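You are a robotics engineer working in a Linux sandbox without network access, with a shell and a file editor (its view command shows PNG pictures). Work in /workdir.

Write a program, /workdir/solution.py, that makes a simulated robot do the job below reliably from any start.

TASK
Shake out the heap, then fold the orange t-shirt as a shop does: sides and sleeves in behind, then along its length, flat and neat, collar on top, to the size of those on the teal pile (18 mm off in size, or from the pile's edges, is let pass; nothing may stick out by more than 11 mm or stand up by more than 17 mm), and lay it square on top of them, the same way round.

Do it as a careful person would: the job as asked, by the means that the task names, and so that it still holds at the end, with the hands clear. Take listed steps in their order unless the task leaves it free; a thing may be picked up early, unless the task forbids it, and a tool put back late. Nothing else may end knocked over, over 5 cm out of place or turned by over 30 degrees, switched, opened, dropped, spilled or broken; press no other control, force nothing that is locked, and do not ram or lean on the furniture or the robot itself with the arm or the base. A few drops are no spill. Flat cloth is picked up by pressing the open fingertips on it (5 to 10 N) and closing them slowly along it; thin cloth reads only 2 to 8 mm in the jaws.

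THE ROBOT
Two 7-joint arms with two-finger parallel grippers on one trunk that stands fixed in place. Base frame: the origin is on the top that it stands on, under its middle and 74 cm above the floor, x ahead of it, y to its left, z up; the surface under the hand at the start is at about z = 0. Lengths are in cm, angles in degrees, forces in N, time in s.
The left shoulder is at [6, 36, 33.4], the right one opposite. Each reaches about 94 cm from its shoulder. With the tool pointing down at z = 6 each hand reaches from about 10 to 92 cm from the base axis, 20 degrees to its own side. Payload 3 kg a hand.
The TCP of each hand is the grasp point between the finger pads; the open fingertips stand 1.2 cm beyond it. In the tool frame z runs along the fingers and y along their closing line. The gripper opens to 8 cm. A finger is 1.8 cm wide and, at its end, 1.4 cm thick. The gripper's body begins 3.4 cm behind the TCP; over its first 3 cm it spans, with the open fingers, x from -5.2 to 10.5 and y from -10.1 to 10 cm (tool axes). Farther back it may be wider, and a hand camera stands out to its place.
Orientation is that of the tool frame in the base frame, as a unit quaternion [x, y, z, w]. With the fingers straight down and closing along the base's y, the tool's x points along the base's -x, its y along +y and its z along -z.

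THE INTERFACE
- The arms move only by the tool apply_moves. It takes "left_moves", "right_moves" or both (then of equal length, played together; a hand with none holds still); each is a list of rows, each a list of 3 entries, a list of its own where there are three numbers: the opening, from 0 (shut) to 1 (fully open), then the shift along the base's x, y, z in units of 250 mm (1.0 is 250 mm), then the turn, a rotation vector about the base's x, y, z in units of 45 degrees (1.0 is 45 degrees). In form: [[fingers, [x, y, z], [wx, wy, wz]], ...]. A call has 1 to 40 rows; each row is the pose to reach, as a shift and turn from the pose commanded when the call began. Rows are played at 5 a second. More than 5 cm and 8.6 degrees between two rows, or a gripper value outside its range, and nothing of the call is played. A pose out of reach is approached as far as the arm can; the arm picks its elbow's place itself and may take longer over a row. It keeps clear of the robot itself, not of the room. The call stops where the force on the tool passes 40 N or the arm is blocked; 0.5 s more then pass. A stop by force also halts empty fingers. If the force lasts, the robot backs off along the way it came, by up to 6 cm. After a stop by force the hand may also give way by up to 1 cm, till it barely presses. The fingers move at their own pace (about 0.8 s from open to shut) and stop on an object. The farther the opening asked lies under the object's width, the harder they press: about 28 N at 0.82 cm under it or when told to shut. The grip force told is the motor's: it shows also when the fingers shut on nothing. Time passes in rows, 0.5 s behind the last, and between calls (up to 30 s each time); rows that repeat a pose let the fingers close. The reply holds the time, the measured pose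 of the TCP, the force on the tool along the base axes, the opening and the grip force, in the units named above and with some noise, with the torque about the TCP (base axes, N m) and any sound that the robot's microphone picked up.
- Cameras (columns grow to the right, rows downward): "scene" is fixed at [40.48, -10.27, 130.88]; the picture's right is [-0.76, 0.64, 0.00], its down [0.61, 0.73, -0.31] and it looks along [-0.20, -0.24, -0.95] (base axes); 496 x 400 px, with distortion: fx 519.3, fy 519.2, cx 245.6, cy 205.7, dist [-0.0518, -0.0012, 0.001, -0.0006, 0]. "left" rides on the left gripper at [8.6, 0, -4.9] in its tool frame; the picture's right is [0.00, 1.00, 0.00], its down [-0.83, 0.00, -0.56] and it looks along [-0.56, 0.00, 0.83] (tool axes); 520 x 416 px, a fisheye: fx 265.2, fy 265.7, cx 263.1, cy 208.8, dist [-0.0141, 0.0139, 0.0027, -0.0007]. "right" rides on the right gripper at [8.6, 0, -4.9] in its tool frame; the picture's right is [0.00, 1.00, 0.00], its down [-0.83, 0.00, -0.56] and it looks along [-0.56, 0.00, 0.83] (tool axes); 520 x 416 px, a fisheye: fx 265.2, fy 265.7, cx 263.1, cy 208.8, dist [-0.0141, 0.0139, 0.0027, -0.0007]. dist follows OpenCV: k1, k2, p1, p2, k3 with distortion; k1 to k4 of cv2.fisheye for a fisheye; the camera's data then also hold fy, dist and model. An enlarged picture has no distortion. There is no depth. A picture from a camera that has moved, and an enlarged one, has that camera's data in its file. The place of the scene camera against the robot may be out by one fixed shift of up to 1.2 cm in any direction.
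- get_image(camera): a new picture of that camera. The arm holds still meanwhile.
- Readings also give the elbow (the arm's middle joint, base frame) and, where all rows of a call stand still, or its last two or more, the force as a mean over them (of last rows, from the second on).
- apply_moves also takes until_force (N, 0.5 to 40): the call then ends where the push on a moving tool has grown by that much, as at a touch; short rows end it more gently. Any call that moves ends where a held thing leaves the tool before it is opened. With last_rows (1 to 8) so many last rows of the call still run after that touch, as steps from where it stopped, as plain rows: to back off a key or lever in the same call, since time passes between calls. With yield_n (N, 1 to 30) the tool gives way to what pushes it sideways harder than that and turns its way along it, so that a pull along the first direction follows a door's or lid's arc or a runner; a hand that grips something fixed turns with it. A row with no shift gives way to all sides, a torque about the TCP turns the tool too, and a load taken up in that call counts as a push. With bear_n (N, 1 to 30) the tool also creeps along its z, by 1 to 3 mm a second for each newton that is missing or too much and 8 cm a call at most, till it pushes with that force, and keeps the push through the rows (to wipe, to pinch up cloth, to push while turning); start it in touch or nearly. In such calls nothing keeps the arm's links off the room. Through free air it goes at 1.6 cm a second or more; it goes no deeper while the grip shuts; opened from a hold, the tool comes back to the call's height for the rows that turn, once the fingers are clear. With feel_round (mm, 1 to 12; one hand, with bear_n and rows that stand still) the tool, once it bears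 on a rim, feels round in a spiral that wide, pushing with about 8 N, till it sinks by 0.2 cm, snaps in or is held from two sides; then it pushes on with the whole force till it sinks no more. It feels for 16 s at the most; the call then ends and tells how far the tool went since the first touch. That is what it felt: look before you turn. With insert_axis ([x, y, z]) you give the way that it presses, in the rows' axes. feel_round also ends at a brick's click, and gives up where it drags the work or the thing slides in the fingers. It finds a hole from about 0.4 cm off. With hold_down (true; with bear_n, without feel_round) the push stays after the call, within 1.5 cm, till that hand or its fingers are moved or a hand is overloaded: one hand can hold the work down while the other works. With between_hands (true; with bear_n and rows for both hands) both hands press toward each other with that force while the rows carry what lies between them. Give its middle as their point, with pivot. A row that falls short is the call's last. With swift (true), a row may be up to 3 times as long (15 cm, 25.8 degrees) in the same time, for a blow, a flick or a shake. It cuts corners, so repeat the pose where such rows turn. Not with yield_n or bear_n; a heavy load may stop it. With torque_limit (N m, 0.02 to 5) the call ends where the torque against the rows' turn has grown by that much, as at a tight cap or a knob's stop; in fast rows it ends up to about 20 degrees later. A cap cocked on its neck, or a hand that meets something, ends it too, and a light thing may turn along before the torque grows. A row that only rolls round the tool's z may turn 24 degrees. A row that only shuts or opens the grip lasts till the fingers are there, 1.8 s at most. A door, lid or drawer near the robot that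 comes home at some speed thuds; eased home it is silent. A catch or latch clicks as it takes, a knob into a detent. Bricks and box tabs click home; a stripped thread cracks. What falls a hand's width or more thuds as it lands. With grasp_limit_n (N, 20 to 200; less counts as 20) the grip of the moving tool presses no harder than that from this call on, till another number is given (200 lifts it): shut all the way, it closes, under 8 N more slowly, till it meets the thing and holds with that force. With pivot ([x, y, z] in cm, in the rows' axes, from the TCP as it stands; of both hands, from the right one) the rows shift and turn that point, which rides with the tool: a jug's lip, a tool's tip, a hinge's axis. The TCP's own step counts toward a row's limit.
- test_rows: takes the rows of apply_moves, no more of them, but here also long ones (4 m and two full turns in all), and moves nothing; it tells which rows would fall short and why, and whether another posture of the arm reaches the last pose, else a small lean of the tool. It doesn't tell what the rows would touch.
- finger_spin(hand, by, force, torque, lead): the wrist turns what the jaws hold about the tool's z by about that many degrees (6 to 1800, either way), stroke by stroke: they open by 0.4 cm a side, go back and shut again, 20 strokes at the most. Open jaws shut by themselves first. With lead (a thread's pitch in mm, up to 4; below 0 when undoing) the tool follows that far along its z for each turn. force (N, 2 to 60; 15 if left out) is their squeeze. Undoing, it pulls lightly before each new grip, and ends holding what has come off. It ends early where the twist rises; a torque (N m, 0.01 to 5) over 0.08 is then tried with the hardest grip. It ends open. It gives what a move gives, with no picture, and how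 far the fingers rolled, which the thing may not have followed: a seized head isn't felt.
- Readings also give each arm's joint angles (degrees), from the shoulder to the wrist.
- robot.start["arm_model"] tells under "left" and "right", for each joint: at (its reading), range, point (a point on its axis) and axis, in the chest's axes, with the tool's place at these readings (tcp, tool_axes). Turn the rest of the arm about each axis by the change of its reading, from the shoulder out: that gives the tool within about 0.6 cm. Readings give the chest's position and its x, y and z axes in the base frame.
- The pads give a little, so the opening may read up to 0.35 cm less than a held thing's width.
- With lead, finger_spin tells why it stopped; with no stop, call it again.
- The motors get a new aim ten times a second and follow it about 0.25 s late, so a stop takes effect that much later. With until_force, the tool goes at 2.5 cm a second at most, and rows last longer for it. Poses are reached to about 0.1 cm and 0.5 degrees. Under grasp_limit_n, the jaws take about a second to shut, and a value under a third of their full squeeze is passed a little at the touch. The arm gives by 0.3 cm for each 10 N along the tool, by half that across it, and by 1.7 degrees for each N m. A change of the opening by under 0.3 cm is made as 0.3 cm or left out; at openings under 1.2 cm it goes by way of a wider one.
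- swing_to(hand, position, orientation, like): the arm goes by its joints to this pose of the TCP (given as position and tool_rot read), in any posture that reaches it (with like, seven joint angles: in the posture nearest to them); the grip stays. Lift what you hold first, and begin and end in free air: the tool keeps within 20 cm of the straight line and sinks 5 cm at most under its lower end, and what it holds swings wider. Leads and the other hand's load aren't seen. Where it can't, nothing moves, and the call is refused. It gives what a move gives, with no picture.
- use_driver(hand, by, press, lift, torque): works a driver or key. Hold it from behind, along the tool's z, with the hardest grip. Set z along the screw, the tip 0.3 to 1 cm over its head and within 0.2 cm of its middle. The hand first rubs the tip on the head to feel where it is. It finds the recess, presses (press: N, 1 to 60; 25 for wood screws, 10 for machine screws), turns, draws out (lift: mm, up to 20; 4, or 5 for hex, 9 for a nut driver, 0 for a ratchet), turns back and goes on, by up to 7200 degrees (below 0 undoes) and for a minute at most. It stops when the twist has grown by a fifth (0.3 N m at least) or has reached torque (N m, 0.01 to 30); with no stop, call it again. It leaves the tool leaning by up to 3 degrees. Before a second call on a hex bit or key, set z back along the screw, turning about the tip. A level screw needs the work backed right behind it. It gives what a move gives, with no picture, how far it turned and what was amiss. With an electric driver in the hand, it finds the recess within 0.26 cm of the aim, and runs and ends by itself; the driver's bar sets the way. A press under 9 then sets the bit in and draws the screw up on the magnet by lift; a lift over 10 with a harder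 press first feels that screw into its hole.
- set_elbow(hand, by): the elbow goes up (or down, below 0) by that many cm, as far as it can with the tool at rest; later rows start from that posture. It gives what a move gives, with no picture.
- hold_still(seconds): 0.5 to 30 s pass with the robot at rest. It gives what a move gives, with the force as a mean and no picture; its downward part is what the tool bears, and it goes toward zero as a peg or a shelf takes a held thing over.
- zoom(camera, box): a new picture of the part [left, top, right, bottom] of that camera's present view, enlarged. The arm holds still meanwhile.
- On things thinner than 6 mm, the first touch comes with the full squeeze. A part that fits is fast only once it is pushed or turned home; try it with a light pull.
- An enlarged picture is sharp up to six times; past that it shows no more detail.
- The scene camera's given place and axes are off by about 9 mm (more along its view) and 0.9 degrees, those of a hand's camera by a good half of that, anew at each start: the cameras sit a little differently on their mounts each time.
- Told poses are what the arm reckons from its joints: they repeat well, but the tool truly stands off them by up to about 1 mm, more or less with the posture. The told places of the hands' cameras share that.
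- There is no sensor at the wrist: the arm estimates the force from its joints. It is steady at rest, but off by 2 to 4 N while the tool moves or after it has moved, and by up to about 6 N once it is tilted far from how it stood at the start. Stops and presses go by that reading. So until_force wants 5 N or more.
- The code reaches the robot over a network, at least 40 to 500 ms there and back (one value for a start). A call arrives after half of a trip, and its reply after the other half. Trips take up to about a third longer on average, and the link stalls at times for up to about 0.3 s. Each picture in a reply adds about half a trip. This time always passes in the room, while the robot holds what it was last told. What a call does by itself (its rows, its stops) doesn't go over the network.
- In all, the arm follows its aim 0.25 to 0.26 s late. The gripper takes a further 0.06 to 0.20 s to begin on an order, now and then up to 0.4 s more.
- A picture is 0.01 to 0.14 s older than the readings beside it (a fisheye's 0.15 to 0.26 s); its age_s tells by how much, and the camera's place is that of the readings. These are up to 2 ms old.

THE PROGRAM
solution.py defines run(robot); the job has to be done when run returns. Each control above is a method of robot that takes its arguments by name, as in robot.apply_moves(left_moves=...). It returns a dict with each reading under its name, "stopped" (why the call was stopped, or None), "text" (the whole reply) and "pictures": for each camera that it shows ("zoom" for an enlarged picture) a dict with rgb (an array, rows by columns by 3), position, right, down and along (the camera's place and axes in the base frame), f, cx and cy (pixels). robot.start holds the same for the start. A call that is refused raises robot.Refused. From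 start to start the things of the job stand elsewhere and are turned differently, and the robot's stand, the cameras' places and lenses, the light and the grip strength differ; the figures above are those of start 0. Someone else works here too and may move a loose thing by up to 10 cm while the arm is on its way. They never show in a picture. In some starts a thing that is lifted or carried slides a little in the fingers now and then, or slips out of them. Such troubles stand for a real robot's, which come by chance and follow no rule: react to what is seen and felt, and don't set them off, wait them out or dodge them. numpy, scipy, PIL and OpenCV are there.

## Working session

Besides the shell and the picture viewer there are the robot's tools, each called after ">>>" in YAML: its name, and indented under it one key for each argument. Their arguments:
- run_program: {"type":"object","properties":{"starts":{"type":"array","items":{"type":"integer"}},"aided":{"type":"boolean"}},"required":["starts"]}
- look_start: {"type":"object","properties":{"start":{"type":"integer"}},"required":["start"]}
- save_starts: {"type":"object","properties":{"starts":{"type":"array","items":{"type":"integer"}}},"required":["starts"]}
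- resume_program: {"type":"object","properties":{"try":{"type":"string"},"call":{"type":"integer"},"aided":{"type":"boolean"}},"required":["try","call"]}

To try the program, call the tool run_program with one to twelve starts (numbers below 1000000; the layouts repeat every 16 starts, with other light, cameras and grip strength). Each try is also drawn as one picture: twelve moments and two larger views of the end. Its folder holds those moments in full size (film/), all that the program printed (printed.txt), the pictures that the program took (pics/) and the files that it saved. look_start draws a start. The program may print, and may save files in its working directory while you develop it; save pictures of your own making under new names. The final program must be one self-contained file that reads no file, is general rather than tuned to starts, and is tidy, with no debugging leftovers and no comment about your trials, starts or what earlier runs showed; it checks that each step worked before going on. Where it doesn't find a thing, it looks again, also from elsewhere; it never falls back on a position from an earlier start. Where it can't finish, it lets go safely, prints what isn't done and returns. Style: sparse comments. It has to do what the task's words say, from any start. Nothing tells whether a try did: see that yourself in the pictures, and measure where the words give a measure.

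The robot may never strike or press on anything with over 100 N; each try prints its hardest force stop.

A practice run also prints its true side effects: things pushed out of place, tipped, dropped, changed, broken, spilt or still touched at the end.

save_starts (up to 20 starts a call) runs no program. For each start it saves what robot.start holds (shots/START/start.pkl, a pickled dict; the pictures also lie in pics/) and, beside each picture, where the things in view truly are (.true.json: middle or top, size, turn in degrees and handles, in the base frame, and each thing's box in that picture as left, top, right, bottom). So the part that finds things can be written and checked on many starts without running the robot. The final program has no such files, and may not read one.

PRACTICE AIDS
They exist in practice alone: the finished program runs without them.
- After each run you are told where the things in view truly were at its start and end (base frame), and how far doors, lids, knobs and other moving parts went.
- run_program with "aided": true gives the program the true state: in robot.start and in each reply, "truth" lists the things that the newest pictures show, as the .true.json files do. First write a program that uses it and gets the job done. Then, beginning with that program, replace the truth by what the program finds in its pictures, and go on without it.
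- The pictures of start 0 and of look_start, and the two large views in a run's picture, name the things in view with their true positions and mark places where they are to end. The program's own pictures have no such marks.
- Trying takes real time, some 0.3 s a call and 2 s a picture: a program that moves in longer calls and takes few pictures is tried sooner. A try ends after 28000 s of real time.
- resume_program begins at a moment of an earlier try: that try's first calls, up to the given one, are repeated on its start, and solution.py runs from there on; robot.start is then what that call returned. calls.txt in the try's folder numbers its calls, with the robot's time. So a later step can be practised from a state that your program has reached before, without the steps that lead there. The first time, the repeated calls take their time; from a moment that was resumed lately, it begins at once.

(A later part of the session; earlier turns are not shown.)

```bash
cd /workdir; sed -n 420,570p dev/job.py; cat dev/relief.py dev/show.sh dev/looks.py dev/sheet.py
```

```text
            sleeve, yaw = sleeve - outward * max(0, sleeve[0] - self.front + 1.8), heading(-outward)
        else:
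            line = lie.place([[-u, 4.5 + 0.62 * (u - 16)] for u in np.arange(23, 18, -0.5)])
            sleeve, yaw = ends(pts, line[np.argmax(line[:, 0] < self.front - 3.6)], down)[0] + 2.5 * down, heading(down)
        hem = snap(view, self.far_corner(view, lie), 1.4, self.front)
        log("sleeve", sleeve, lie.cut(sleeve), lie.depth(sleeve), "hem", hem, lie.cut(hem), lie.depth(hem))
        self.take(0.5, right=(sleeve, pinch_aim("right", sleeve, yaw)), left=(hem, pinch_aim("left", hem, heading(-down))))

        def way(xy, width):
            flap = lie.depth(xy) - width
            fold, r = xy - flap * out, flap - V["gather"]
            height = max(0.8 * r, 4.5)
            while np.linalg.norm(fold - r * out - SHOULDER["left"][:2]) < 21:
                r -= 0.2
            return [(at(fold + 0.5 * flap * out, 1.6 + 0.62 * height),), (at(fold, 1.6 + height),),
                    (at(fold - 0.6 * r * out, 2 + 0.55 * height),), (at(fold - r * out, 3.2),)]

        self.go(step=2.5, right=way(sleeve, 2 * HALF_TOP), left=way(hem, 2 * HALF_HEM))
        say(self.arms.last, "outer")
        self.release(*HANDS, away=[2, -3, 6])
        return self.look(0.9)

    def stereo(self, xy, half, z):
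        """Two close pictures from a little apart."""
        pics = []
        for shift in (0, 8):
            self.go(left=[(self.arms.pos["left"] + [0, shift, 0],), (), ()])
            pics.append(zoom_on(self.robot, "left", self.picture("left"), xy, half, z))
        return pics

    def measure(self, view, tag):
        s = Strip(view, LEFTWARD)
        log(tag, "widths", s.width(s.top + 4), s.width(s.bottom - 2), "length", s.bottom - s.top, "heading", heading(s.down), "ends", s.middle(s.top), s.middle(s.bottom))
        self.stereo(s.middle(s.top + 24), 26, 1)
        return s

    def find_pile(self):
        self.go(left=[([38, -8, 42], (0, 25), 1), ()], right=[([30, -60, 40], (20, 0)), ()])
        view = self.view("left", z=3.6)
        pts = view.xy[view.pile].astype(np.float32)
        centre, size, angle = cv2.minAreaRect(pts)
        down = toward((angle + 45) % 90 - 45)
        zoom_on(self.robot, "left", self.shots[0][0], centre, 17, 4)
        log("pile", np.array(centre), np.array(size), heading(down) + 90)
        self.pile = pts[::7]
        self.pile_left = pts[:, 1].max()
        return np.array(centre), down

    def pair(self, half, *poses):
        """Ways for hands that face each other; a pose is (middle, height, heading from right to left hand, roll)."""
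        return {h: [(at(xy + SIDE[h] * half * toward(yaw), z), (yaw - 90 - 90 * SIDE[h], -12, roll * (h == "right"))) for xy, z, yaw, roll in poses]
                for h in HANDS}

    def take_pair(self, inner, outer, top, opening, force):
        yaw = heading(outer - inner)
        self.arms.swing("left", [50, 33, 18], (-180, -12), [-81, 20, 84, 138, -23, 55, -159])
        self.arms.swing("right", [30, 8, 20], (0, -12), [12, 15, 51, 128, -35, 42, 87])
        aims = {"left": (yaw - 180, -12), "right": (yaw, -12)}
        self.go(left=[(at(outer + [4, 0], 13), aims["left"])], right=[(at([inner[0], min(inner[1], max(inner[1] - 8, 12))], 12), aims["right"])])
        self.take(opening, top, 6, force, left=(outer, aims["left"]), right=(inner, aims["right"]))
        return (inner + outer) / 2, np.linalg.norm(outer - inner) / 2, yaw

    def take_shoulders(self, s):
        v = s.top + 3
        u = s.width(v) / 2 - V["inset_u"]
        v = np.mean([s.end(v, k * u, 0) @ s.down for k in (1, -1)]) + V["shoulder_in"]
        inner, outer = s.middle(v) + u * s.side, s.middle(v) - u * s.side
        while np.linalg.norm(inner - SHOULDER["left"][:2]) < 20.3:
            inner = inner - 0.2 * s.side
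        log("shoulders", s.middle(v), u, v - s.top, inner, outer)
        start, half, yaw = self.take_pair(inner, outer, 0.7, V["shoulder_open"], V["shoulder_force"])
        self.lift(*HANDS, by=3)
        return start, half, yaw, (start - s.middle(v)) @ s.side

    def fold_length(self, view):
        """Draw the shoulders toward the pile, then lay them over onto the hem."""
        s = self.measure(view, "strip")
        start, half, first, offset = self.take_shoulders(s)
        aside = np.array([41, max(self.pile_left + 27.5, 29) - 31])
        down = unit(s.middle(s.bottom) - aside)
        yaw = heading(down) - 90
        self.go(step=2.5, **self.pair(half, (start + [3, -1], 13, first, 0), (aside + 9 * down, 22, yaw, 0), *[(aside, 21, yaw, 0)] * 3))
        pts = (view := self.view("right", z=0.6)).xy[view.shirt]
        far = pts[pts @ down > (pts @ down).max() - 10]
        across_hem = far @ across(down)
        middle = far.mean(0) + across(down) * ((across_hem.max() + across_hem.min()) / 2 - across_hem.mean())
        down = unit(middle - aside)
        hem = np.array([ends(pts, middle + k * half * across(down), down)[1] for k in (1, -1)])
        log("hem", hem, heading(down), yaw)
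        yaw = heading(down) - 90
        end = hem.mean(0) - V["short"] * down + offset * across(down)
        self.go(step=2, **self.pair(half, (end - 19 * down, 19.5, yaw, 0), (end - 8 * down, 11, yaw, 0), (end - 8 * down, 11, yaw, 0)))
        self.picture("left"), self.picture("right")
        self.go(step=2, **self.pair(half, (end - 1.5 * down, 4.6, yaw, 0), (end, 3.6, yaw, 0)))
        say(self.arms.last, "folded", True)
        self.go(**{h: [(None, None, 0.35)] for h in HANDS})
        self.go(left=[(self.arms.pos["left"] + [0, 0, 5],), (self.arms.pos["left"] + [5, 0, 12],)],
                right=[(self.arms.pos["right"] + [0, 0, 5],), (self.arms.pos["right"] + [1, -14, 12],)])
        self.go(left=[([50, 40, 30], (-120, 0))], right=[([38, -10, 30], (20, 0))])
        return self.look(1.2)

    def lay_on_pile(self, start, half, first, centre, along):
        """Lift the folded shirt by its fold and lay it on the pile, collar end first."""
        last = heading(along) + 90
        back = across(toward(first))
        top, high = 4.1, 31
        clear, over = start + back * 18, centre - along * (12.2 - V["land"])
        carry = [(start + back * 2, 10, first, 0), (start + back * 9, 19, first, 0), (clear, 26, first, 0), (clear, high, first + 10, 0)]
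        carry += [(clear + (over - clear) * t, high, first + 10 + (last - first - 10) * t, 0) for t in (0.25, 0.5, 0.75, 1, 1, 1, 1)]
        self.go(step=2.5, turn=6, **self.pair(half, *carry))
        say(self.arms.last, "over", True)
        self.picture("right")
        end = centre + along * (12.2 - V["inset"])
        self.go(step=1.8, **self.pair(half, (over, top + 24, last, 0), (end - along * 7, top + 10.5, last, 0), (end, top + V["drop"], last, 0)))
        say(self.arms.last, "stacked", True)

    def stack(self, view):
        s = Strip(view, LEFTWARD, (3, 3))
        log("bundle", s.width(s.top + 2), s.width(s.bottom - 2), s.bottom - s.top, heading(s.down))
        self.stereo(s.middle((s.top + s.bottom) / 2), 16, 1)
        centre, along = self.find_pile()
        v = s.top + 3
        u = s.width(v) / 2 - V["fold_u"]
        v = np.mean([s.end(v, k * u, 0) @ s.down for k in (1, -1)]) + V["bite"]
        grips = self.take_pair(s.middle(v) + u * s.side, s.middle(v) - u * s.side, 1.5, V["fold_open"], V["fold_force"])
        self.lift(*HANDS, by=3)
        self.lay_on_pile(*grips, centre, along)
        self.leave_pile()
        self.final_look(centre)

    def final_look(self, centre):
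        self.go(left=[(at(centre + [8, -4], 40), (0, 25), 1), ()], right=[([30, -60, 40], (20, 0)), ()])
        self.stereo(centre, 17, 5)

    def leave_pile(self):
        arms = self.arms
        self.go(**{h: [(None, None, 0.4)] for h in HANDS})
        self.go(**{h: [(arms.pos[h] + [0, 0, 5],), (arms.pos[h] + [6, 2 * SIDE[h], 12],)] for h in HANDS})
        self.go(left=[([45, 20, 35], (-45, 0))], right=[([40, -45, 35], (45, 0))])


HALF_TOP, HALF_HEM = 10.5, 10.3
V = dict(pull=2.0, hem=90, hem_in=1.0, tip=0, gather=3.0, short=2.2, bite=1.2, inset=2.2, drop=3.0, drag=14,
         inset_u=2.6, shoulder_in=3.0, shoulder_open=0.7, shoulder_force=10, fold_u=2.5, fold_open=0.7, fold_force=7, land=0.5, limit=215)
import sys; sys.path.insert(0,'/workdir/dev')
from viz import *
from base import plane
from scipy import ndimage
def relief(a,b,box,res,z):
    def grey(p):
        g=ortho(p,box,res,z).astype(np.float32).sum(2); g=np.log(g+10)
        g=cv2.GaussianBlur(g,(0,0),0.7)-cv2.GaussianBlur(g,(0,0),6); g/=np.sqrt(cv2.GaussianBlur(g*g,(0,0),8))+0.004
        return np.clip(128+45*g,0,255).astype(np.uint8)
    dis=cv2.DISOpticalFlow_create(cv2.DISOPTICAL_FLOW_PRESET_MEDIUM); dis.setFinestScale(0); dis.setPatchSize(12); dis.setPatchStride(3)
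    flow=dis.calc(grey(a),grey(b),None)[...,::-1]*res
    B=(b['position']-a['position'])[:2]; n=np.linalg.norm(B); d=-(flow@B)/n; H=a['position'][2]-z
    return z+H*d/(n+d)
def centre_of(p,z):
    h,w=p['rgb'].shape[:2]; d=p['along']+p['right']*(w/2-p['cx'])/p['f']+p['down']*(h/2-p['cy'])/p['f']
    return (p['position']+d*(z-p['position'][2])/d[2])[:2]
def pairs(run):
    Z=sorted(glob.glob(run+'/pics/*_zoom.png')); P=[loadpic(z) for z in Z]
    return [(Z[i],P[i],P[i+1]) for i in range(len(P)-1) if abs(np.linalg.norm(P[i+1]['position']-P[i]['position'])-8)<0.7]
def draw(name,a,b,px=330):
    half=a['rgb'].shape[1]/2/a['f']*a['position'][2]*0.95; c=centre_of(a,2); z=5 if c[1]<3 else 1
    half=min(half,27); hx=min(half,16); box=(c[0]-hx,c[0]+hx,c[1]-half,c[1]+half); res=half/260
    h=relief(a,b,box,res,z); lo=4 if z==5 else 0
    col=cv2.applyColorMap(np.clip((h-lo)/5*255,0,255).astype(np.uint8),cv2.COLORMAP_TURBO)
    im=ortho(a,box,res,z+1); im=np.clip(im*(95/np.median(im)),0,255).astype(np.uint8); im=grid(im,box,res)
    out=np.hstack([im,col]); out=cv2.resize(out,(out.shape[1]*px//out.shape[0],px),interpolation=cv2.INTER_AREA)
    cv2.putText(out,name.split('runs/')[1].replace('/pics/',' ')[:-9],(5,px-5),0,0.45,(255,255,255),1)
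    return out
if __name__=='__main__':
    ims=[draw(*p,px=int(sys.argv[2])) for r in sys.argv[3:] for d in sorted(glob.glob('/workdir/runs/'+r)) for p in pairs(d)]
    cv2.imwrite('/workdir/pics/a.png',tile(ims,int(sys.argv[1])))
#!/bin/bash
# usage: show.sh RUN [grep-pattern]
for d in /workdir/runs/$1_start*; do echo "== $(basename $d)"; grep -E "${2:-.}" $d/log.txt | sed 's/out of reach, approached as far as the arm can//g; s/the arm would meet the other arm/MEET/g; s/real [0-9]* //; s/, /,/g' | cut -c1-${3:-260}; done
import sys; sys.path.insert(0,'/workdir/dev')
from sheet import *
run=sys.argv[1]; starts=sys.argv[2].split(','); n=int(sys.argv[3]) if len(sys.argv)>3 else 6; last=len(sys.argv)>4
ims=[]; B=(10,60,0,68); res=0.27 if n>4 else 0.2
for s in starts:
    row=[]
    for p in sorted(glob.glob(f'/workdir/runs/{run}_start{s}/pics/*_left.png'))[1:]:
        pic=loadpic(p)
        if pic['position'][2]>45 and abs(pic['position'][1]-33)<3 and int(os.path.basename(p)[:3])>4:
            im=grid(ortho(pic,B,res,0.5),B,res)
            im=np.clip(im*(105/max(40,np.median(im[im>8]))*0.9),0,255).astype(np.uint8).copy()
            cv2.putText(im,s+':'+os.path.basename(p)[:3],(30,im.shape[0]-5),0,0.45,(255,255,255),1); row.append(im)
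    row=row[-n:] if last else row[:n]
    ims+=row+[np.zeros((10,10,3),np.uint8)]*(n-len(row))
cv2.imwrite('/workdir/pics/a.png',tile(ims,n))
import sys; sys.path.insert(0,'/workdir/dev')
from viz import *
def sheet(paths,n=3,B=(5,62,-32,76),res=0.25,out='/workdir/pics/a.png',z=0.4):
    ims=[]
    for p in paths:
        pic=loadpic(p)
        if 'zoom' in p or 'scene' in p or pic['along'][2]>-0.6:
            im=pic['rgb'][:,:,::-1]; H=int((B[1]-B[0])/res); im=cv2.resize(im,(im.shape[1]*H//im.shape[0],H),interpolation=cv2.INTER_AREA)
        else: im=grid(ortho(pic,B,res,z),B,res)
        im=np.clip(im*(105/max(40,np.median(im[im>8]))*0.8),0,255).astype(np.uint8).copy()
        cv2.putText(im,p.split('runs/')[1].replace('/pics/',' ')[:-4],(30,im.shape[0]-5),0,0.45,(255,255,255),1); ims.append(im)
    cv2.imwrite(out,tile(ims,n))
if __name__=='__main__':
    sheet([p for a in sys.argv[1:] for p in sorted(glob.glob('/workdir/runs/'+a))])
```

```bash
cd /workdir; ls runs/028_start2 runs/028_start2/pics; cat runs/028_start2/log.txt; tail -60 runs/028_start2/calls.txt | cut -c1-160; nproc; free -g
```

```text
runs/028_start2:
calls.txt
film
film.png
log.txt
pics
printed.txt
solution.py

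runs/028_start2/pics:
085_left.json
085_left.png
087_left.json
087_left.png
088_zoom.json
088_zoom.png
092_left.json
092_left.png
103_left.json
103_left.png
105_left.json
105_left.png
106_zoom.json
106_zoom.png
109_left.json
109_left.png
110_zoom.json
110_zoom.png
120_right.json
120_right.png
122_left.json
122_left.png
123_right.json
123_right.png
133_left.json
133_left.png
135_left.json
135_left.png
136_zoom.json
136_zoom.png
138_left.json
138_left.png
139_zoom.json
139_zoom.png
141_left.json
141_left.png
142_zoom.json
142_zoom.png
152_right.json
152_right.png
160_left.json
160_left.png
161_zoom.json
161_zoom.png
163_left.json
163_left.png
164_zoom.json
164_zoom.png
   truth [[26.9, 62.8, 0.8], [46.2, 59.8, 0.2], [49.7, 21.7, 0.5], [30.2, 25.6, 1.1], [22.0, 15.7, 0.2]] open 0.74 top 2.1
pile [28.6, -6.3] [22.9, 20.6] 95.44
layout 2 V {'pull': 2.0, 'hem': 90, 'hem_in': 1.0, 'tip': 0, 'gather': 3.0, 'short': 2.2, 'bite': 1.2, 'inset': 2.2, 'drop': 3.0, 'drag': 14, 'inset_u': 2.6, 'shoulder_in': 3.0, 'shoulder_open': 0.7, 'shoulder_force': 10, 'fold_u': 2.5, 'fold_open': 0.7, 'fold_force': 7, 'land': 0.5, 'limit': 215}
   truth [[26.9, 62.8, 0.8], [46.2, 59.8, 0.2], [49.7, 21.7, 0.5], [30.2, 25.6, 1.1], [22.0, 15.7, 0.2]] open 0.74 top 2.1
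half folded [25.1, 38.2, 80.4, 1.0, -0.0, -7.6, -9.6] miss 0.01 fold at [8.6, 10.6]
sleeve [45.7, 21.8] [-22.9, 11.1] 32.17 hem [45.0, 58.2] [-15.9, 46.5] 26.68
pinch 0.50 7 real 66 sim 161.7 L [45.1, 58.2, 1.5] 0.25 [-1.4, -0.4, 7.0] R [45.7, 22.0, 1.5] 0.34 [-1.1, -0.1, 6.5] 
outer real 91 sim 164.5 L [35.9, 59.4, 3.1] 0.25 [-0.3, 1.1, 2.2] R [26.6, 24.2, 2.8] 0.33 [-0.4, -1.3, 0.6] 
posture left [-26.9, -19.2, 25.5, 112.7, 6.8, 107.0, -3.5]
swing real 143 sim 177.9 L [44.0, 33.0, 48.0] 7.97 [-0.3, -0.4, 0.9] R [38.0, -38.1, 37.5] 7.96 [-1.5, -0.9, -1.0] 
    joints [3.5, -17.2, 0.0, 112.7, 1.5, 106.1, 3.6] [4.0, -44.0, -6.4, 151.2, -5.0, 72.7, -43.8]
   truth [[27.3, 62.5, 0.8], [37.5, 60.9, 1.1], [29.7, 22.7, 2.0], [30.3, 25.2, 0.7], [23.2, 15.3, 0.2]] open 0.55 top 3.0
strip widths 20.38 21.76 length 48.62 heading 82.12 ends [23.7, 13.8] [30.4, 61.9]
   truth [[27.3, 62.5, 0.8], [37.5, 60.9, 1.1], [29.7, 22.7, 2.0], [30.3, 25.2, 0.7], [23.2, 15.3, 0.2]] open 0.55 top 3.0
   truth [[27.3, 62.5, 0.8], [37.5, 60.9, 1.1], [29.7, 22.7, 2.0], [30.3, 25.2, 0.7], [23.2, 15.3, 0.2]] open 0.55 top 3.0
shoulders [24.3, 17.9] 7.57 4.15 [17.0, 18.9] [31.8, 16.8]
swing real 155 sim 185.5 L [50.0, 33.1, 18.0] 7.97 [-1.2, 0.9, 0.1] R [38.0, -38.1, 37.5] 7.96 [-1.5, 0.5, -1.5] 
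    joints [-81.2, 21.4, 84.7, 138.2, -25.0, 55.2, -157.6] [4.0, -44.0, -6.4, 151.2, -5.0, 72.7, -43.8]
swing real 157 sim 189.2 L [50.0, 33.1, 18.0] 7.97 [-0.5, 0.9, 0.8] R [30.0, 8.0, 20.0] 7.96 [-0.5, -2.6, -0.8] 
    joints [-81.2, 21.4, 84.6, 138.2, -24.9, 55.2, -157.5] [4.0, 3.8, 58.9, 139.2, -24.6, 35.6, 82.1]
pinch 0.70 10 real 220 sim 199.7 L [31.7, 16.8, 1.8] 0.39 [-0.8, 1.3, 13.1] R [17.3, 19.0, 1.7] 0.62 [-3.0, -0.7, 10.1] 
lifted real 233 sim 201.2 L [31.6, 16.8, 4.5] 0.39 [-1.1, 0.4, 0.8] R [17.3, 18.8, 4.3] 0.33 [0.4, -1.6, -1.6] 
   truth [[30.9, 31.6, 0.8], [40.8, 33.9, 1.1], [45.9, 8.8, 13.0], [45.3, 3.0, 13.3], [40.5, -1.3, 18.9]] open 0.4 top 21.9
hem [[28.7, 29.8], [43.4, 32.8]] 99.15 9.79
   truth [[30.9, 31.6, 0.8], [40.9, 33.8, 1.1], [38.6, 23.5, 1.4], [42.3, 20.8, 3.6], [37.3, 19.4, 9.1]] open 0.3 top 12.0
   truth [[30.9, 31.6, 0.8], [40.9, 33.8, 1.1], [38.6, 23.5, 1.4], [42.3, 20.8, 3.6], [37.3, 19.4, 9.1]] open 0.3 top 12.0
folded real 319 sim 211.2 L [43.9, 30.3, 3.6] 0.39 [0.7, -1.6, 2.3] R [29.1, 27.8, 3.6] 0.33 [-0.4, -3.3, 0.6] 
    joints [-48.6, 27.9, 47.3, 147.8, -38.4, 30.8, -137.1] [67.6, 45.5, 3.8, 98.4, -24.5, 32.9, 81.1]
posture left [-128.3, 23.1, 141.0, 112.4, -8.2, 107.2, 16.9]
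swing real 364 sim 225.2 L [44.0, 33.0, 48.0] 8.0 [0.1, -1.4, 0.6] R [38.1, -38.0, 38.0] 8.0 [-0.8, 1.5, -1.1] 
    joints [3.4, -17.0, 0.2, 112.7, 1.5, 106.3, 3.6] [32.9, -50.4, -28.9, 149.4, -22.6, 78.3, -26.4]
posture right [32.9, -50.4, -28.9, 149.4, -22.6, 78.3, -26.4]
swing real 367 sim 227.0 L [44.0, 33.0, 48.0] 8.0 [0.3, -0.9, 1.2] R [38.0, -38.0, 38.0] 8.0 [-0.3, -0.8, 2.1] 
    joints [3.4, -17.0, 0.2, 112.6, 1.4, 106.3, 3.6] [-3.0, -43.7, -0.5, 150.6, -0.3, 73.1, -48.5]
   truth [[30.8, 32.5, 0.8], [40.9, 34.8, 1.1], [37.8, 24.9, 0.4], [41.7, 24.5, 1.9], [36.2, 27.7, 2.8]] open 0.28 top 5.7
bundle 21.48 21.61 22.91 105.52
   truth [[30.8, 32.5, 0.8], [40.9, 34.8, 1.1], [37.8, 24.9, 0.4], [41.7, 24.5, 1.9], [36.2, 27.7, 2.8]] open 0.28 top 5.7
   truth [[30.8, 32.5, 0.8], [40.9, 34.8, 1.1], [37.8, 24.9, 0.4], [41.7, 24.5, 1.9], [36.2, 27.7, 2.8]] open 0.28 top 5.7
   truth [[30.8, 32.5, 0.8], [40.9, 34.8, 1.1], [37.8, 24.9, 0.4], [41.7, 24.5, 1.9], [36.2, 27.7, 2.8]] open 0.28 top 5.7
pile [28.6, -6.5] [22.9, 20.6] 95.31
swing real 387 sim 239.5 L [50.0, 33.0, 18.0] 8.0 [0.8, 0.2, 0.5] R [30.0, -60.0, 40.0] 8.0 [0.2, 0.0, -3.7] 
    joints [-80.9, 21.1, 84.4, 138.1, -24.4, 55.4, -157.7] [-21.0, -42.7, -19.1, 144.9, -13.0, 76.6, -52.3]
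swing real 393 sim 243.4 L [50.0, 33.0, 18.0] 8.0 [1.0, -0.3, 0.4] R [30.0, 8.1, 20.1] 8.0 [-0.6, -1.7, -0.7] 
    joints [-80.8, 21.1, 84.4, 138.0, -24.4, 55.4, -157.6] [3.6, 3.8, 59.4, 139.0, -24.6, 36.0, 82.3]
pinch 0.70 7 real 425 sim 249.7 L [47.4, 15.0, 2.6] 0.59 [-1.1, 0.2, 7.2] R [32.0, 10.6, 2.1] 0.36 [-0.3, -3.3, 5.2] 
lifted real 433 sim 250.7 L [47.3, 15.1, 5.3] 0.57 [-1.1, -1.0, 1.4] R [31.9, 10.6, 4.9] 0.36 [-1.6, -2.3, -3.0] 
over real 503 sim 259.2 L [16.2, 0.6, 31.0] 0.52 [-0.4, 0.6, 1.0] R [17.7, -15.8, 31.0] 0.34 [0.4, -0.8, -0.6] 
    joints [-70.9, 45.2, 143.5, 158.9, -30.8, 51.5, 12.2] [37.8, -60.2, 15.4, 166.7, 19.2, 79.6, -54.3]
   truth [[18.1, -16.9, 5.6], [15.2, -2.9, 6.7], [16.9, -3.9, 14.8], [16.2, -10.2, 12.1], [13.2, -7.3, 9.0]] open 0.12 top 31.3
stacked real 556 sim 264.0 L [37.8, 2.7, 7.2] 0.55 [-2.8, -0.7, 3.9] R [39.3, -13.8, 7.1] 0.34 [-2.5, -1.5, 1.9] 
    joints [-4.2, 23.8, 39.7, 147.2, -38.8, 8.7, -14.4] [33.8, 10.8, 3.8, 154.4, 50.0, 12.7, -106.8]
   truth [[17.4, -18.7, 3.0], [16.6, -2.2, 5.2], [24.0, -3.6, 4.9], [20.9, -11.3, 4.7], [17.5, -7.1, 4.8]] open 0.31 top 7.6
   truth [[17.4, -18.7, 3.0], [16.6, -2.2, 5.2], [24.0, -3.6, 4.9], [20.9, -11.3, 4.7], [17.5, -7.1, 4.8]] open 0.31 top 7.6
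72 164.5 s apply_moves
73 170.0 s apply_moves
74 171.2 s apply_moves
75 172.6 s apply_moves
76 176.3 s apply_moves
77 177.9 s swing_to
78 178.0 s get_image
79 179.3 s apply_moves
80 179.4 s get_image
81 179.5 s zoom
82 180.9 s apply_moves
83 181.0 s get_image
84 181.1 s zoom
85 185.5 s swing_to
86 189.2 s swing_to
87 190.9 s apply_moves
88 192.8 s apply_moves
89 199.7 s apply_moves
90 201.2 s apply_moves
91 205.4 s apply_moves
92 205.5 s get_image
93 209.1 s apply_moves
94 209.2 s get_image
95 209.3 s get_image
96 211.2 s apply_moves
97 212.3 s apply_moves
98 214.1 s apply_moves
99 216.1 s apply_moves
100 220.3 s apply_moves
101 225.2 s swing_to
102 227.0 s swing_to
103 227.0 s get_image
104 228.4 s apply_moves
105 228.4 s get_image
106 228.6 s zoom
107 230.2 s apply_moves
108 230.2 s get_image
109 230.3 s zoom
110 233.6 s apply_moves
111 233.6 s get_image
112 233.8 s zoom
113 239.5 s swing_to
114 243.4 s swing_to
115 245.1 s apply_moves
116 246.4 s apply_moves
117 249.7 s apply_moves
118 250.7 s apply_moves
119 259.2 s apply_moves
120 259.3 s get_image
121 264.0 s apply_moves
122 265.4 s apply_moves
123 267.1 s apply_moves
124 269.3 s apply_moves
125 271.9 s apply_moves
126 273.0 s apply_moves
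127 273.1 s get_image
128 273.2 s zoom
129 274.6 s apply_moves
130 274.7 s get_image
131 274.8 s zoom
2
               total        used        free      shared  buff/cache   available
Mem:               3           0           3           0           0           3
Swap:              0           0           0
```

View /workdir/runs/028_start2/film.png

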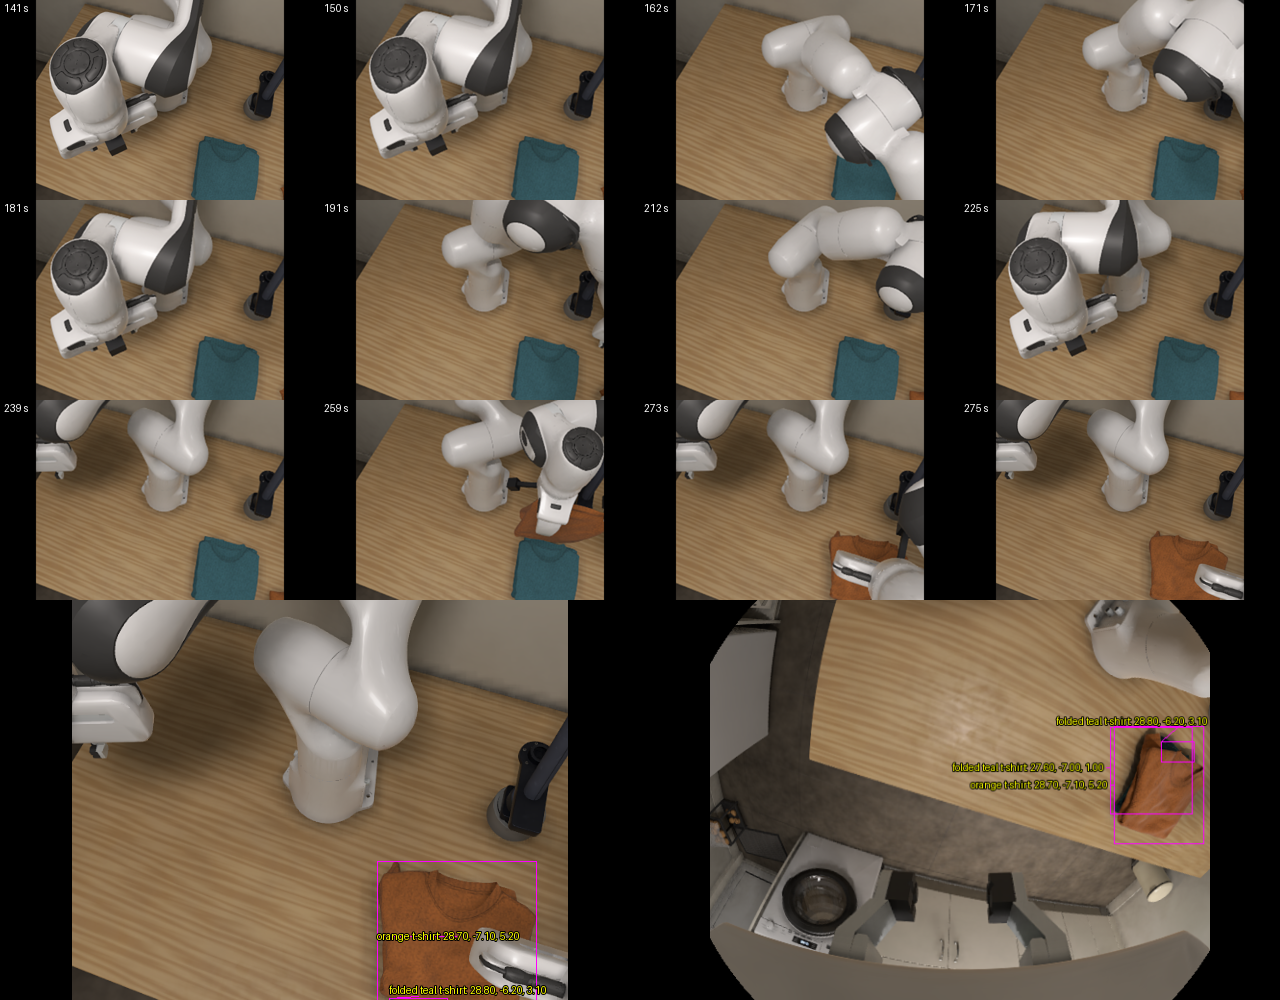

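```bash
cd /workdir; python dev/relief.py 2 330 028_start2; ls runs/028_start2/film; cat runs/028_start2/printed.txt | head -40; cat dev/viz.py dev/kin.py
```

```text
00_141s.png
01_150s.png
02_162s.png
03_171s.png
04_181s.png
05_191s.png
06_212s.png
07_225s.png
08_239s.png
09_259s.png
10_273s.png
11_275s.png
import sys; sys.path.insert(0,'/workdir/dev')
import numpy as np, cv2, json, pickle, glob, os
from base import project, ortho
def loadpic(path):
    d=json.load(open(path[:-4]+'.json'))
    for k in ('position','right','down','along','dist'):
        if k in d: d[k]=np.array(d[k],float)
    d['rgb']=cv2.imread(path)[:,:,::-1].copy()
    return d
def grid(im,box,res,step=10):
    im=np.ascontiguousarray(im[:,:,::-1])
    for x in range(int(np.ceil(box[0]/step))*step,int(box[1]),step):
        r=int(round((x-box[0])/res)); im[r,::4]=(255,255,255); cv2.putText(im,str(x),(2,r-2),0,0.4,(0,255,255),1)
    for y in range(int(np.ceil(box[2]/step))*step,int(box[3]),step):
        c=int(round((y-box[2])/res)); im[::4,c]=(255,255,255); cv2.putText(im,str(y),(c+2,12),0,0.4,(0,255,255),1)
    return im
def tile(ims,n,w=None):
    if w: ims=[cv2.resize(i,(w,int(i.shape[0]*w/i.shape[1])),interpolation=cv2.INTER_AREA) for i in ims]
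    H=max(i.shape[0] for i in ims); W=max(i.shape[1] for i in ims)
    out=np.zeros((H*((len(ims)+n-1)//n),W*min(n,len(ims)),3),np.uint8)
    for k,i in enumerate(ims):
        if i.ndim==2: i=np.dstack([i]*3)
        out[k//n*H:k//n*H+i.shape[0],k%n*W:k%n*W+i.shape[1]]=i
    return out
def load_code(*names):
    ns={}
    for n in names: exec(open(f'/workdir/dev/{n}.py').read(),ns)
    import types; return types.SimpleNamespace(**ns)
def draw_lie(S,im,lie,box,res,col=(0,255,0)):
    C=S.CUT; pts=np.vstack([np.linspace(a,b,20) for a,b in zip(C,np.roll(C,-1,0))])
    xy=lie.place(pts); px=np.c_[(xy[:,1]-box[2])/res,(xy[:,0]-box[0])/res]
    cv2.polylines(im,[np.round(px).astype(np.int32)],True,col,1)
    return im
import sys; sys.path.insert(0,'/workdir/dev')
import numpy as np, pickle
from base import *
S0=pickle.load(open('/workdir/shots/0/start.pkl','rb')); M=S0['arm_model']; CH=np.array([0,0,33.4])
def fk(h,q):
    m=M[h]; R=Rot.identity(); t=np.zeros(3); pts=[]; ax=[]
    for i in range(7):
        p=R.apply(m['point'][i])+t; a=R.apply(m['axis'][i]); pts.append(p+CH); ax.append(a)
        d=Rot.from_rotvec(unit(a)*(q[i]-m['at'][i]),degrees=True)
        R=d*R; t=d.apply(t-p)+p
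    return R.apply(m['tcp'])+t+CH, R*Rot.from_matrix(np.array(m['tool_axes']).T), np.array(pts), np.array(ax)
def swivel(h,q):
    _,_,P,_=fk(h,q); s,e,w=P[0],P[3],P[4]; d=unit(w-s); up=unit(np.array([0,0,1.])-d*d[2]); lf=np.cross(up,d)
    return np.degrees(np.arctan2((e-s)@lf,(e-s)@up))*SIDE[h]
def ik(h,pos,rot,sw,q0=None):
    lo,hi=np.array(M[h]['range']).T; best=None
    az=heading(np.array(pos[:2])-SHOULDER[h][:2])
    for q in ([q0] if q0 is not None else [[az*-SIDE[h]*0+a,b,c,120,0,60,-40] for a,b,c in((0,30,0),(60,30,-40),(-60,30,40),(40,-30,0),(-40,-30,0))]):
        def f(q):
            p,r,_,_=fk(h,q); return np.r_[p-pos,(r*rot.inv()).as_rotvec(degrees=True)*.5,(swivel(h,q)-sw)*.1]
        r=optimize.least_squares(f,np.clip(q,lo+1,hi-1),bounds=(lo,hi))
        c=r.cost+1e-7*np.sum(r.x[[0,2,4]]**2)
        if best is None or c<best[0]: best=(c,r.x)
    return best[1],best[0]
def caps(h,q):
    p,r,P,A=fk(h,q); x,y,z=r.as_matrix().T; f=unit(P[4]-P[3]); k=PLATE[h]
    e5=P[4]-A[4]*np.sign(A[4]@f)*26; a5=A[4]*np.sign(A[4]@f)
    return {'col':(P[0]-[0,0,33],P[0],6.5),'sh':(P[0]-A[1]*6,P[0]+A[1]*6,6.5),'upper':(P[0],P[2],6),'elbow':(P[3]-A[3]*6,P[3]+A[3]*6,6),
            'fore':(P[3],e5+a5*5,6),'plate':(e5+a5*8+A[5]*k*5,P[4]+A[5]*k*9,4),'j6':(P[4]+A[5]*k*8,P[4]-A[5]*k*1,5),'w6':(P[4],P[6],5),'w7':(P[6]-z*4,p-z*10,4.6),
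            'hand':(p-z*6.5-y*7.5,p-z*6.5+y*7.5,3.2),'cam':(p-z*6+x*8-y*2,p-z*6+x*8+y*2,2.8),'back':(p-z*6-x*2.5,p-z*10-x*2.5,2.7)}
PLATE={'left':-1,'right':1}
def segd(a,b):
    t=np.linspace(0,1,25)[:,None]; A=a[0]+(a[1]-a[0])*t; B=b[0]+(b[1]-b[0])*t
    return np.linalg.norm(A[:,None]-B[None],axis=2).min()-a[2]-b[2]
def clear(ql,qr,n=3):
    L,R=caps('left',ql),caps('right',qr)
    return sorted((round(float(segd(a,b)),1),i,j) for i,a in L.items() for j,b in R.items())[:n]
if __name__=='__main__':
    print(M['left']['range'],M['left']['axis'][0],M['right']['axis'][0])
    for tag,l,r in [('fail',[81.0,-48.4,-73.2,142.8,-51.5,66.5,-138.1],[70.6,28.4,1.4,89.7,-0.5,62.0,70.4]),
      ('fail',[51.7,13.9,2.3,139.1,-0.9,27.1,-4.2],[128.2,-39.6,-110.3,143.6,-64.8,41.5,-50.5]),
      ('fail',[68.0,-23.9,-62.9,142.0,-24.5,57.0,-156.9],[38.6,34.0,42.5,91.5,-30.0,63.8,88.0]),
      ('fail',[81.2,-33.3,-78.8,146.2,-40.6,54.7,-145.6],[42.8,42.3,38.4,87.8,-34.6,60.2,90.5]),
      ('fail',[80.5,17.8,-30.3,144.1,37.0,19.8,-68.6],[-56.9,62.1,75.3,146.0,-83.5,54.8,-11.8]),
      ('ok',[55.1,24.6,-7.0,129.1,6.6,26.4,-58.9],[48.7,7.5,-19.6,160.8,11.2,12.5,-59.7]),
      ('ok',[56.8,-10.1,3.8,128.9,0.8,61.1,1.5],[58.9,-40.3,-30.2,149.9,-20.5,67.5,-78.3]),
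      ('ok',[104.0,-21.4,-46.5,132.9,-17.4,63.0,-34.4],[52.2,-47.9,-13.0,158.0,-11.0,69.4,-30.6]),
      ('ok',[77.6,38.3,-29.6,111.4,37.8,37.5,-86.9],[-79.2,47.6,74.3,155.9,-82.0,40.6,-2.6]),
      ('ok',[75.9,14.2,-23.9,152.0,34.6,12.2,-49.7],[-50.2,64.2,74.7,141.6,-82.0,55.9,-25.3]),
      ('side',[123.6,-46.6,-137.3,116.5,-52.4,38.5,-68.5],[52.8,51.8,-13.4,87.6,15.9,42.5,-57.3]),
      ('hold',[32.9,-31.5,-12.5,98.4,-7.0,112.5,-70.6],[63.9,-47.6,-36.9,149.6,6.8,50.0,-61.5])]:
        for k1,k2 in((1,1),(1,-1),(-1,1),(-1,-1)):
          PLATE.update(left=k1,right=k2); print(k1,k2,tag,fk('left',l)[0].round(1),fk('right',r)[0].round(1),'sw',round(swivel('left',l)),round(swivel('right',r)),clear(l,r))
```

View /workdir/pics/a.png

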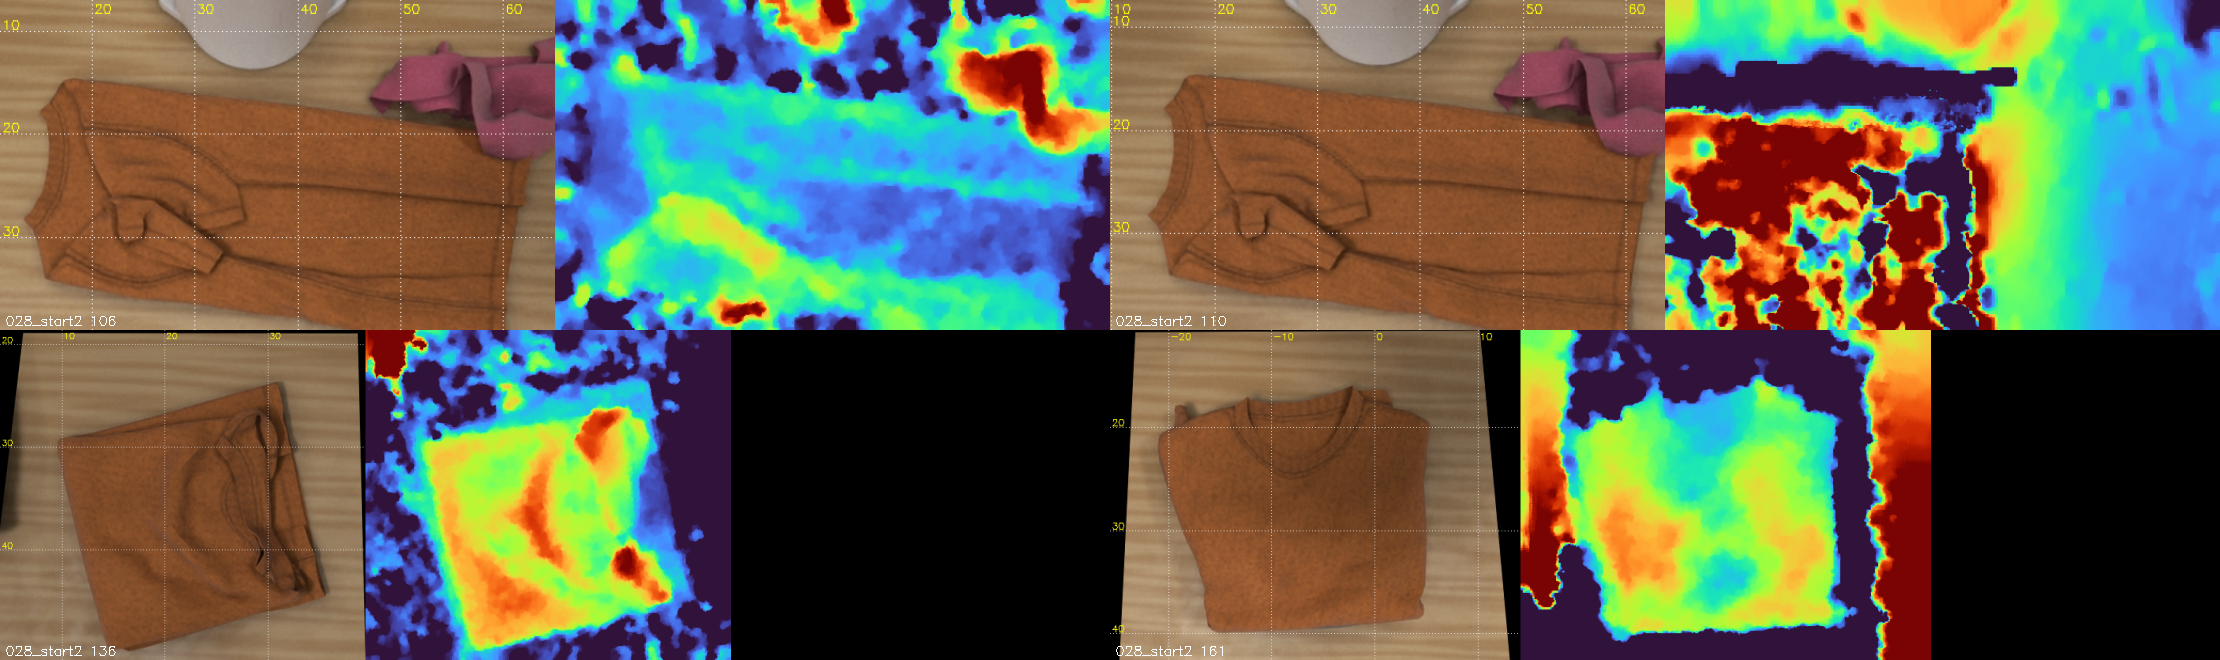

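```bash
cd /workdir; cat start0/pics/000_scene.true.json 2>/dev/null | head -c 3000; ls start0/pics shots/0 shots/0/pics; python - <<'E'
import pickle
s=pickle.load(open('/workdir/shots/0/start.pkl','rb'))
print(s.keys()); print(s['text'][:3000])
E
```

```text
shots/0:
pics
start.pkl

shots/0/pics:
000_left.json
000_left.png
000_left.true.json
000_right.json
000_right.png
000_right.true.json
000_scene.json
000_scene.png
000_scene.true.json

start0/pics:
000_left.json
000_left.png
000_right.json
000_right.png
000_scene.json
000_scene.png
dict_keys(['stopped', 'text', 'time_s', 'left_position', 'left_tool_rot', 'left_force', 'left_moment', 'left_opening', 'left_grip_force', 'left_joint angles', 'left_elbow', 'right_position', 'right_tool_rot', 'right_force', 'right_moment', 'right_opening', 'right_grip_force', 'right_joint angles', 'right_elbow', 'chest position', 'chest axes', 'pictures', 'arm_model'])
time_s: 0.0
left_position: [59.15, -0.55, 28.97]
left_tool_rot: [0.0, 1.0, 0.0, 0.0]
left_force: [0.0, 0.0, 0.0]
left_moment: [0.0, 0.0, 0.0]
left_opening: 8.0
left_grip_force: 0.0
left_joint angles: [30.2, 18.8, 4.9, 99.6, -1.8, 61.6, 35.6]
left_elbow: [21.19, 26.39, 60.7]
right_position: [31.92, -45.2, 31.98]
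right_tool_rot: [0.0, 1.0, 0.0, 0.0]
right_force: [0.0, 0.0, 0.0]
right_moment: [0.0, 0.0, 0.0]
right_opening: 8.0
right_grip_force: 0.0
right_joint angles: [6.2, -56.6, -23.6, 163.3, -20.5, 72.2, -0.7]
right_elbow: [-15.7, -41.71, 57.09]
chest position: [0.01, 0.0, 33.41]
chest axes: [[1.0, 0.0, 0.0], [0.0, 1.0, 0.0], [0.0, 0.0, 1.0]]
```

```bash
cd /workdir; python -c "
import json
for t in json.load(open('shots/0/pics/000_scene.true.json')) if isinstance(json.load(open('shots/0/pics/000_scene.true.json')),list) else [json.load(open('shots/0/pics/000_scene.true.json'))]: print(json.dumps(t)[:2500])
"; cat runs/021_start0/log.txt | cut -c1-230 | tail -40
```

```text
{"time_s": 0.0, "things": [{"name": "orange t-shirt", "centre": [26.2, -45.4, 3.6], "corners": [[36.2, -39.1, 1.0], [28.7, -34.8, 1.2], [14.8, -46.4, 0.5], [23.2, -55.2, 0.2]], "top_z": 13.2, "own_corners": [[26.6, -38.1, 0.3], [28.3, -46.6, 2.0], [16.1, -47.0, 0.1], [33.9, -40.0, 0.1]], "lies_open": 0.17, "neck": [21.4, -54.7, 0.3], "box": [164, 192, 236, 272]}, {"name": "folded teal t-shirt", "centre": [32.2, -9.6, 3.1], "size": [21.5, 24.4, 2.1], "yaw": 72.0, "tilt": 0, "foot_top_z": [2.1, 4.1], "box": [217, 300, 329, 411]}, {"name": "folded teal t-shirt", "centre": [31.2, -9.7, 1.0], "size": [21.5, 24.4, 2.1], "yaw": 69.0, "tilt": 0, "foot_top_z": [-0.2, 2.2], "box": [220, 299, 324, 353]}]}
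    joints [-7.0, 16.3, -45.1, 165.4, 41.1, 22.1, -183.1] [75.7, 34.2, 0.5, 120.7, -0.5, 25.3, 71.9]
posture right [40.6, -54.5, -34.1, 149.2, -27.8, 81.0, -21.4]
swing real 1051 sim 126.6 L [44.0, 33.0, 48.0] 7.97 [-1.9, 1.1, -0.6] R [38.0, -38.0, 38.0] 8.0 [-1.5, -0.7, 1.6] 
    joints [-4.4, -17.2, 6.8, 112.7, 2.8, 106.4, 2.1] [-3.1, -43.8, -0.3, 150.7, -0.5, 72.9, -48.1]
   truth [[41.6, 59.6, 0.5], [17.9, 59.1, 2.7], [29.4, 25.7, 1.3], [54.0, 22.8, 0.3], [26.7, 13.4, 0.2]] open 0.76 top 3.6
far half [27.8, 35.4, 90.1, 1.0, 0.0] miss 0.02
MOVE flip 126.6
corner [43.2, 59.2] [-15.7, 47.6]
flip grips [37.6, 16.2] [36.9, 58.2] {'right': (np.float64(91.0170741146068), np.float64(0.0)), 'left': (np.float64(1.0170741146068067), np.float64(0.0))}
pinch 0.50 7 real 1133 sim 138.6 L [36.8, 58.1, 1.4] 0.37 [-4.7, -1.8, 20.0] R [37.6, 16.4, 1.5] 0.31 [0.3, -1.8, 8.0] 
lifted real 1152 sim 139.9 L [36.8, 58.2, 6.3] 0.37 [-2.1, -1.8, -1.7] R [37.6, 16.2, 6.1] 0.28 [0.9, 0.5, -0.3] 
span 39.0
taut 45.0 [0.1, 0.3, 2.1]
shaken real 1248 sim 150.5 L [49.0, 62.9, 44.9] 0.37 [-1.3, -2.2, -0.9] R [48.9, 18.0, 45.0] 0.28 [0.5, 2.8, 1.8] 
laid real 1328 sim 156.7 L [21.4, 62.4, 3.1] 0.37 [-0.1, -1.3, 0.4] R [15.4, 18.0, 3.0] 0.28 [2.4, 1.1, -0.2] 
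    joints [-43.8, 12.5, -8.9, 166.6, 24.6, 5.2, -84.0] [54.8, 34.8, 22.6, 124.2, -31.1, 26.3, 19.4]
   truth [[26.1, 62.1, 1.2], [42.5, 61.5, 0.8], [50.0, 25.5, 1.5], [30.4, 24.6, 0.9], [23.6, 16.0, 0.2]] open 0.72 top 2.2
half folded [24.9, 38.5, 86.0, 1.0, -0.0, -5.8, -9.2] miss 0.02 fold at [9.8, 8.5]
sleeve [48.9, 25.4] [-24.6, 12.5] 34.38 hem [42.4, 60.2] [-15.7, 46.3] 24.4
pinch 0.45 7 real 1392 sim 172.6 L [42.4, 60.2, 1.5] 0.25 [-2.3, -0.3, 6.8] R [48.8, 25.5, 1.5] 0.22 [-1.4, -1.9, 5.7] 
outer real 1452 sim 175.9 L [36.9, 60.8, 3.0] 0.25 [-1.0, -0.5, 1.0] R [24.8, 27.9, 3.0] 0.22 [0.5, -1.1, -0.9] 
   truth [[26.5, 62.0, 1.0], [34.9, 62.1, 1.6], [24.2, 28.5, 1.2], [30.7, 24.7, 0.7], [23.9, 16.2, 0.2]] open 0.55 top 3.9
strip widths 21.2 21.74 length 49.21 heading 83.66 ends [24.2, 14.3] [29.6, 63.2]
   truth [[26.5, 62.0, 1.0], [34.9, 62.1, 1.6], [24.2, 28.5, 1.2], [30.7, 24.7, 0.7], [23.9, 16.2, 0.2]] open 0.55 top 3.9
pile [32.3, -9.8] [20.6, 23.3] 71.57
shoulders [24.5, 17.1] 8.29 2.76
swing real 1536 sim 195.3 L [49.9, 33.0, 18.0] 8.0 [-2.2, -1.7, 0.0] R [30.0, -60.1, 39.8] 7.97 [-0.1, 1.0, 1.2] 
    joints [-81.5, 21.3, 84.9, 138.4, -24.8, 54.9, -157.6] [-11.1, -45.4, -26.8, 144.8, -19.1, 78.1, -46.9]
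swing real 1541 sim 199.3 L [49.9, 33.0, 18.0] 8.0 [-2.5, -1.6, -0.2] R [30.0, 8.0, 20.0] 7.97 [0.5, -1.5, 1.7] 
    joints [-81.5, 21.3, 84.9, 138.4, -24.8, 54.9, -157.6] [2.8, 3.9, 60.2, 139.0, -24.6, 36.1, 82.6]
pinch 0.55 7 real 1580 sim 206.2 L [32.7, 16.2, 1.7] 0.0 [-0.5, 0.8, 6.7] R [16.4, 18.0, 1.8] 0.0 [-0.8, -2.7, 7.2] 
pinch 0.70 7 real 1707 sim 213.7 L [32.6, 16.2, 1.8] 0.19 [-0.7, 0.3, 7.1] R [16.4, 18.0, 1.8] 0.37 [-1.0, 0.3, 7.0] 
lifted real 1739 sim 214.8 L [32.6, 16.2, 4.6] 0.19 [-1.4, -0.2, -1.3] R [16.4, 17.9, 4.5] 0.34 [0.7, -0.7, -1.9] 
over real 1887 sim 224.5 L [25.7, 1.1, 54.5] 0.19 [-0.3, 1.4, -0.9] R [20.5, -14.6, 54.5] 0.34 [-0.1, 0.7, 0.7] 
    joints [-79.2, 38.9, 150.1, 120.3, -11.5, 84.7, -33.3] [81.6, -61.4, -13.0, 136.1, -11.5, 92.5, 0.6]
   truth [[20.2, -8.4, 5.4], [28.1, 7.0, 0.9], [42.6, -3.4, 13.9], [38.2, -13.2, 15.7], [46.8, -15.9, 26.2]] open 0.34 top 28.5
   truth [[20.2, -8.4, 5.4], [28.1, 7.0, 0.9], [42.6, -3.3, 13.9], [38.5, -13.0, 15.7], [46.8, -15.9, 26.2]] open 0.34 top 28.5
stacked real 1998 sim 235.5 L [26.8, 0.7, 8.4] 0.19 [-1.3, -0.7, -0.4] R [21.7, -15.0, 8.3] 0.34 [2.0, 1.8, 0.8] 
    joints [-66.0, -15.0, 132.6, 151.9, 66.2, 20.5, -102.9] [124.7, -26.6, -93.4, 166.5, -23.7, 38.2, -7.8]
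   truth [[20.3, -8.4, 5.5], [28.1, 7.1, 0.9], [35.4, -2.4, 5.4], [28.9, -12.5, 5.2], [20.5, -7.0, 5.6]] open 0.31 top 8.4
```

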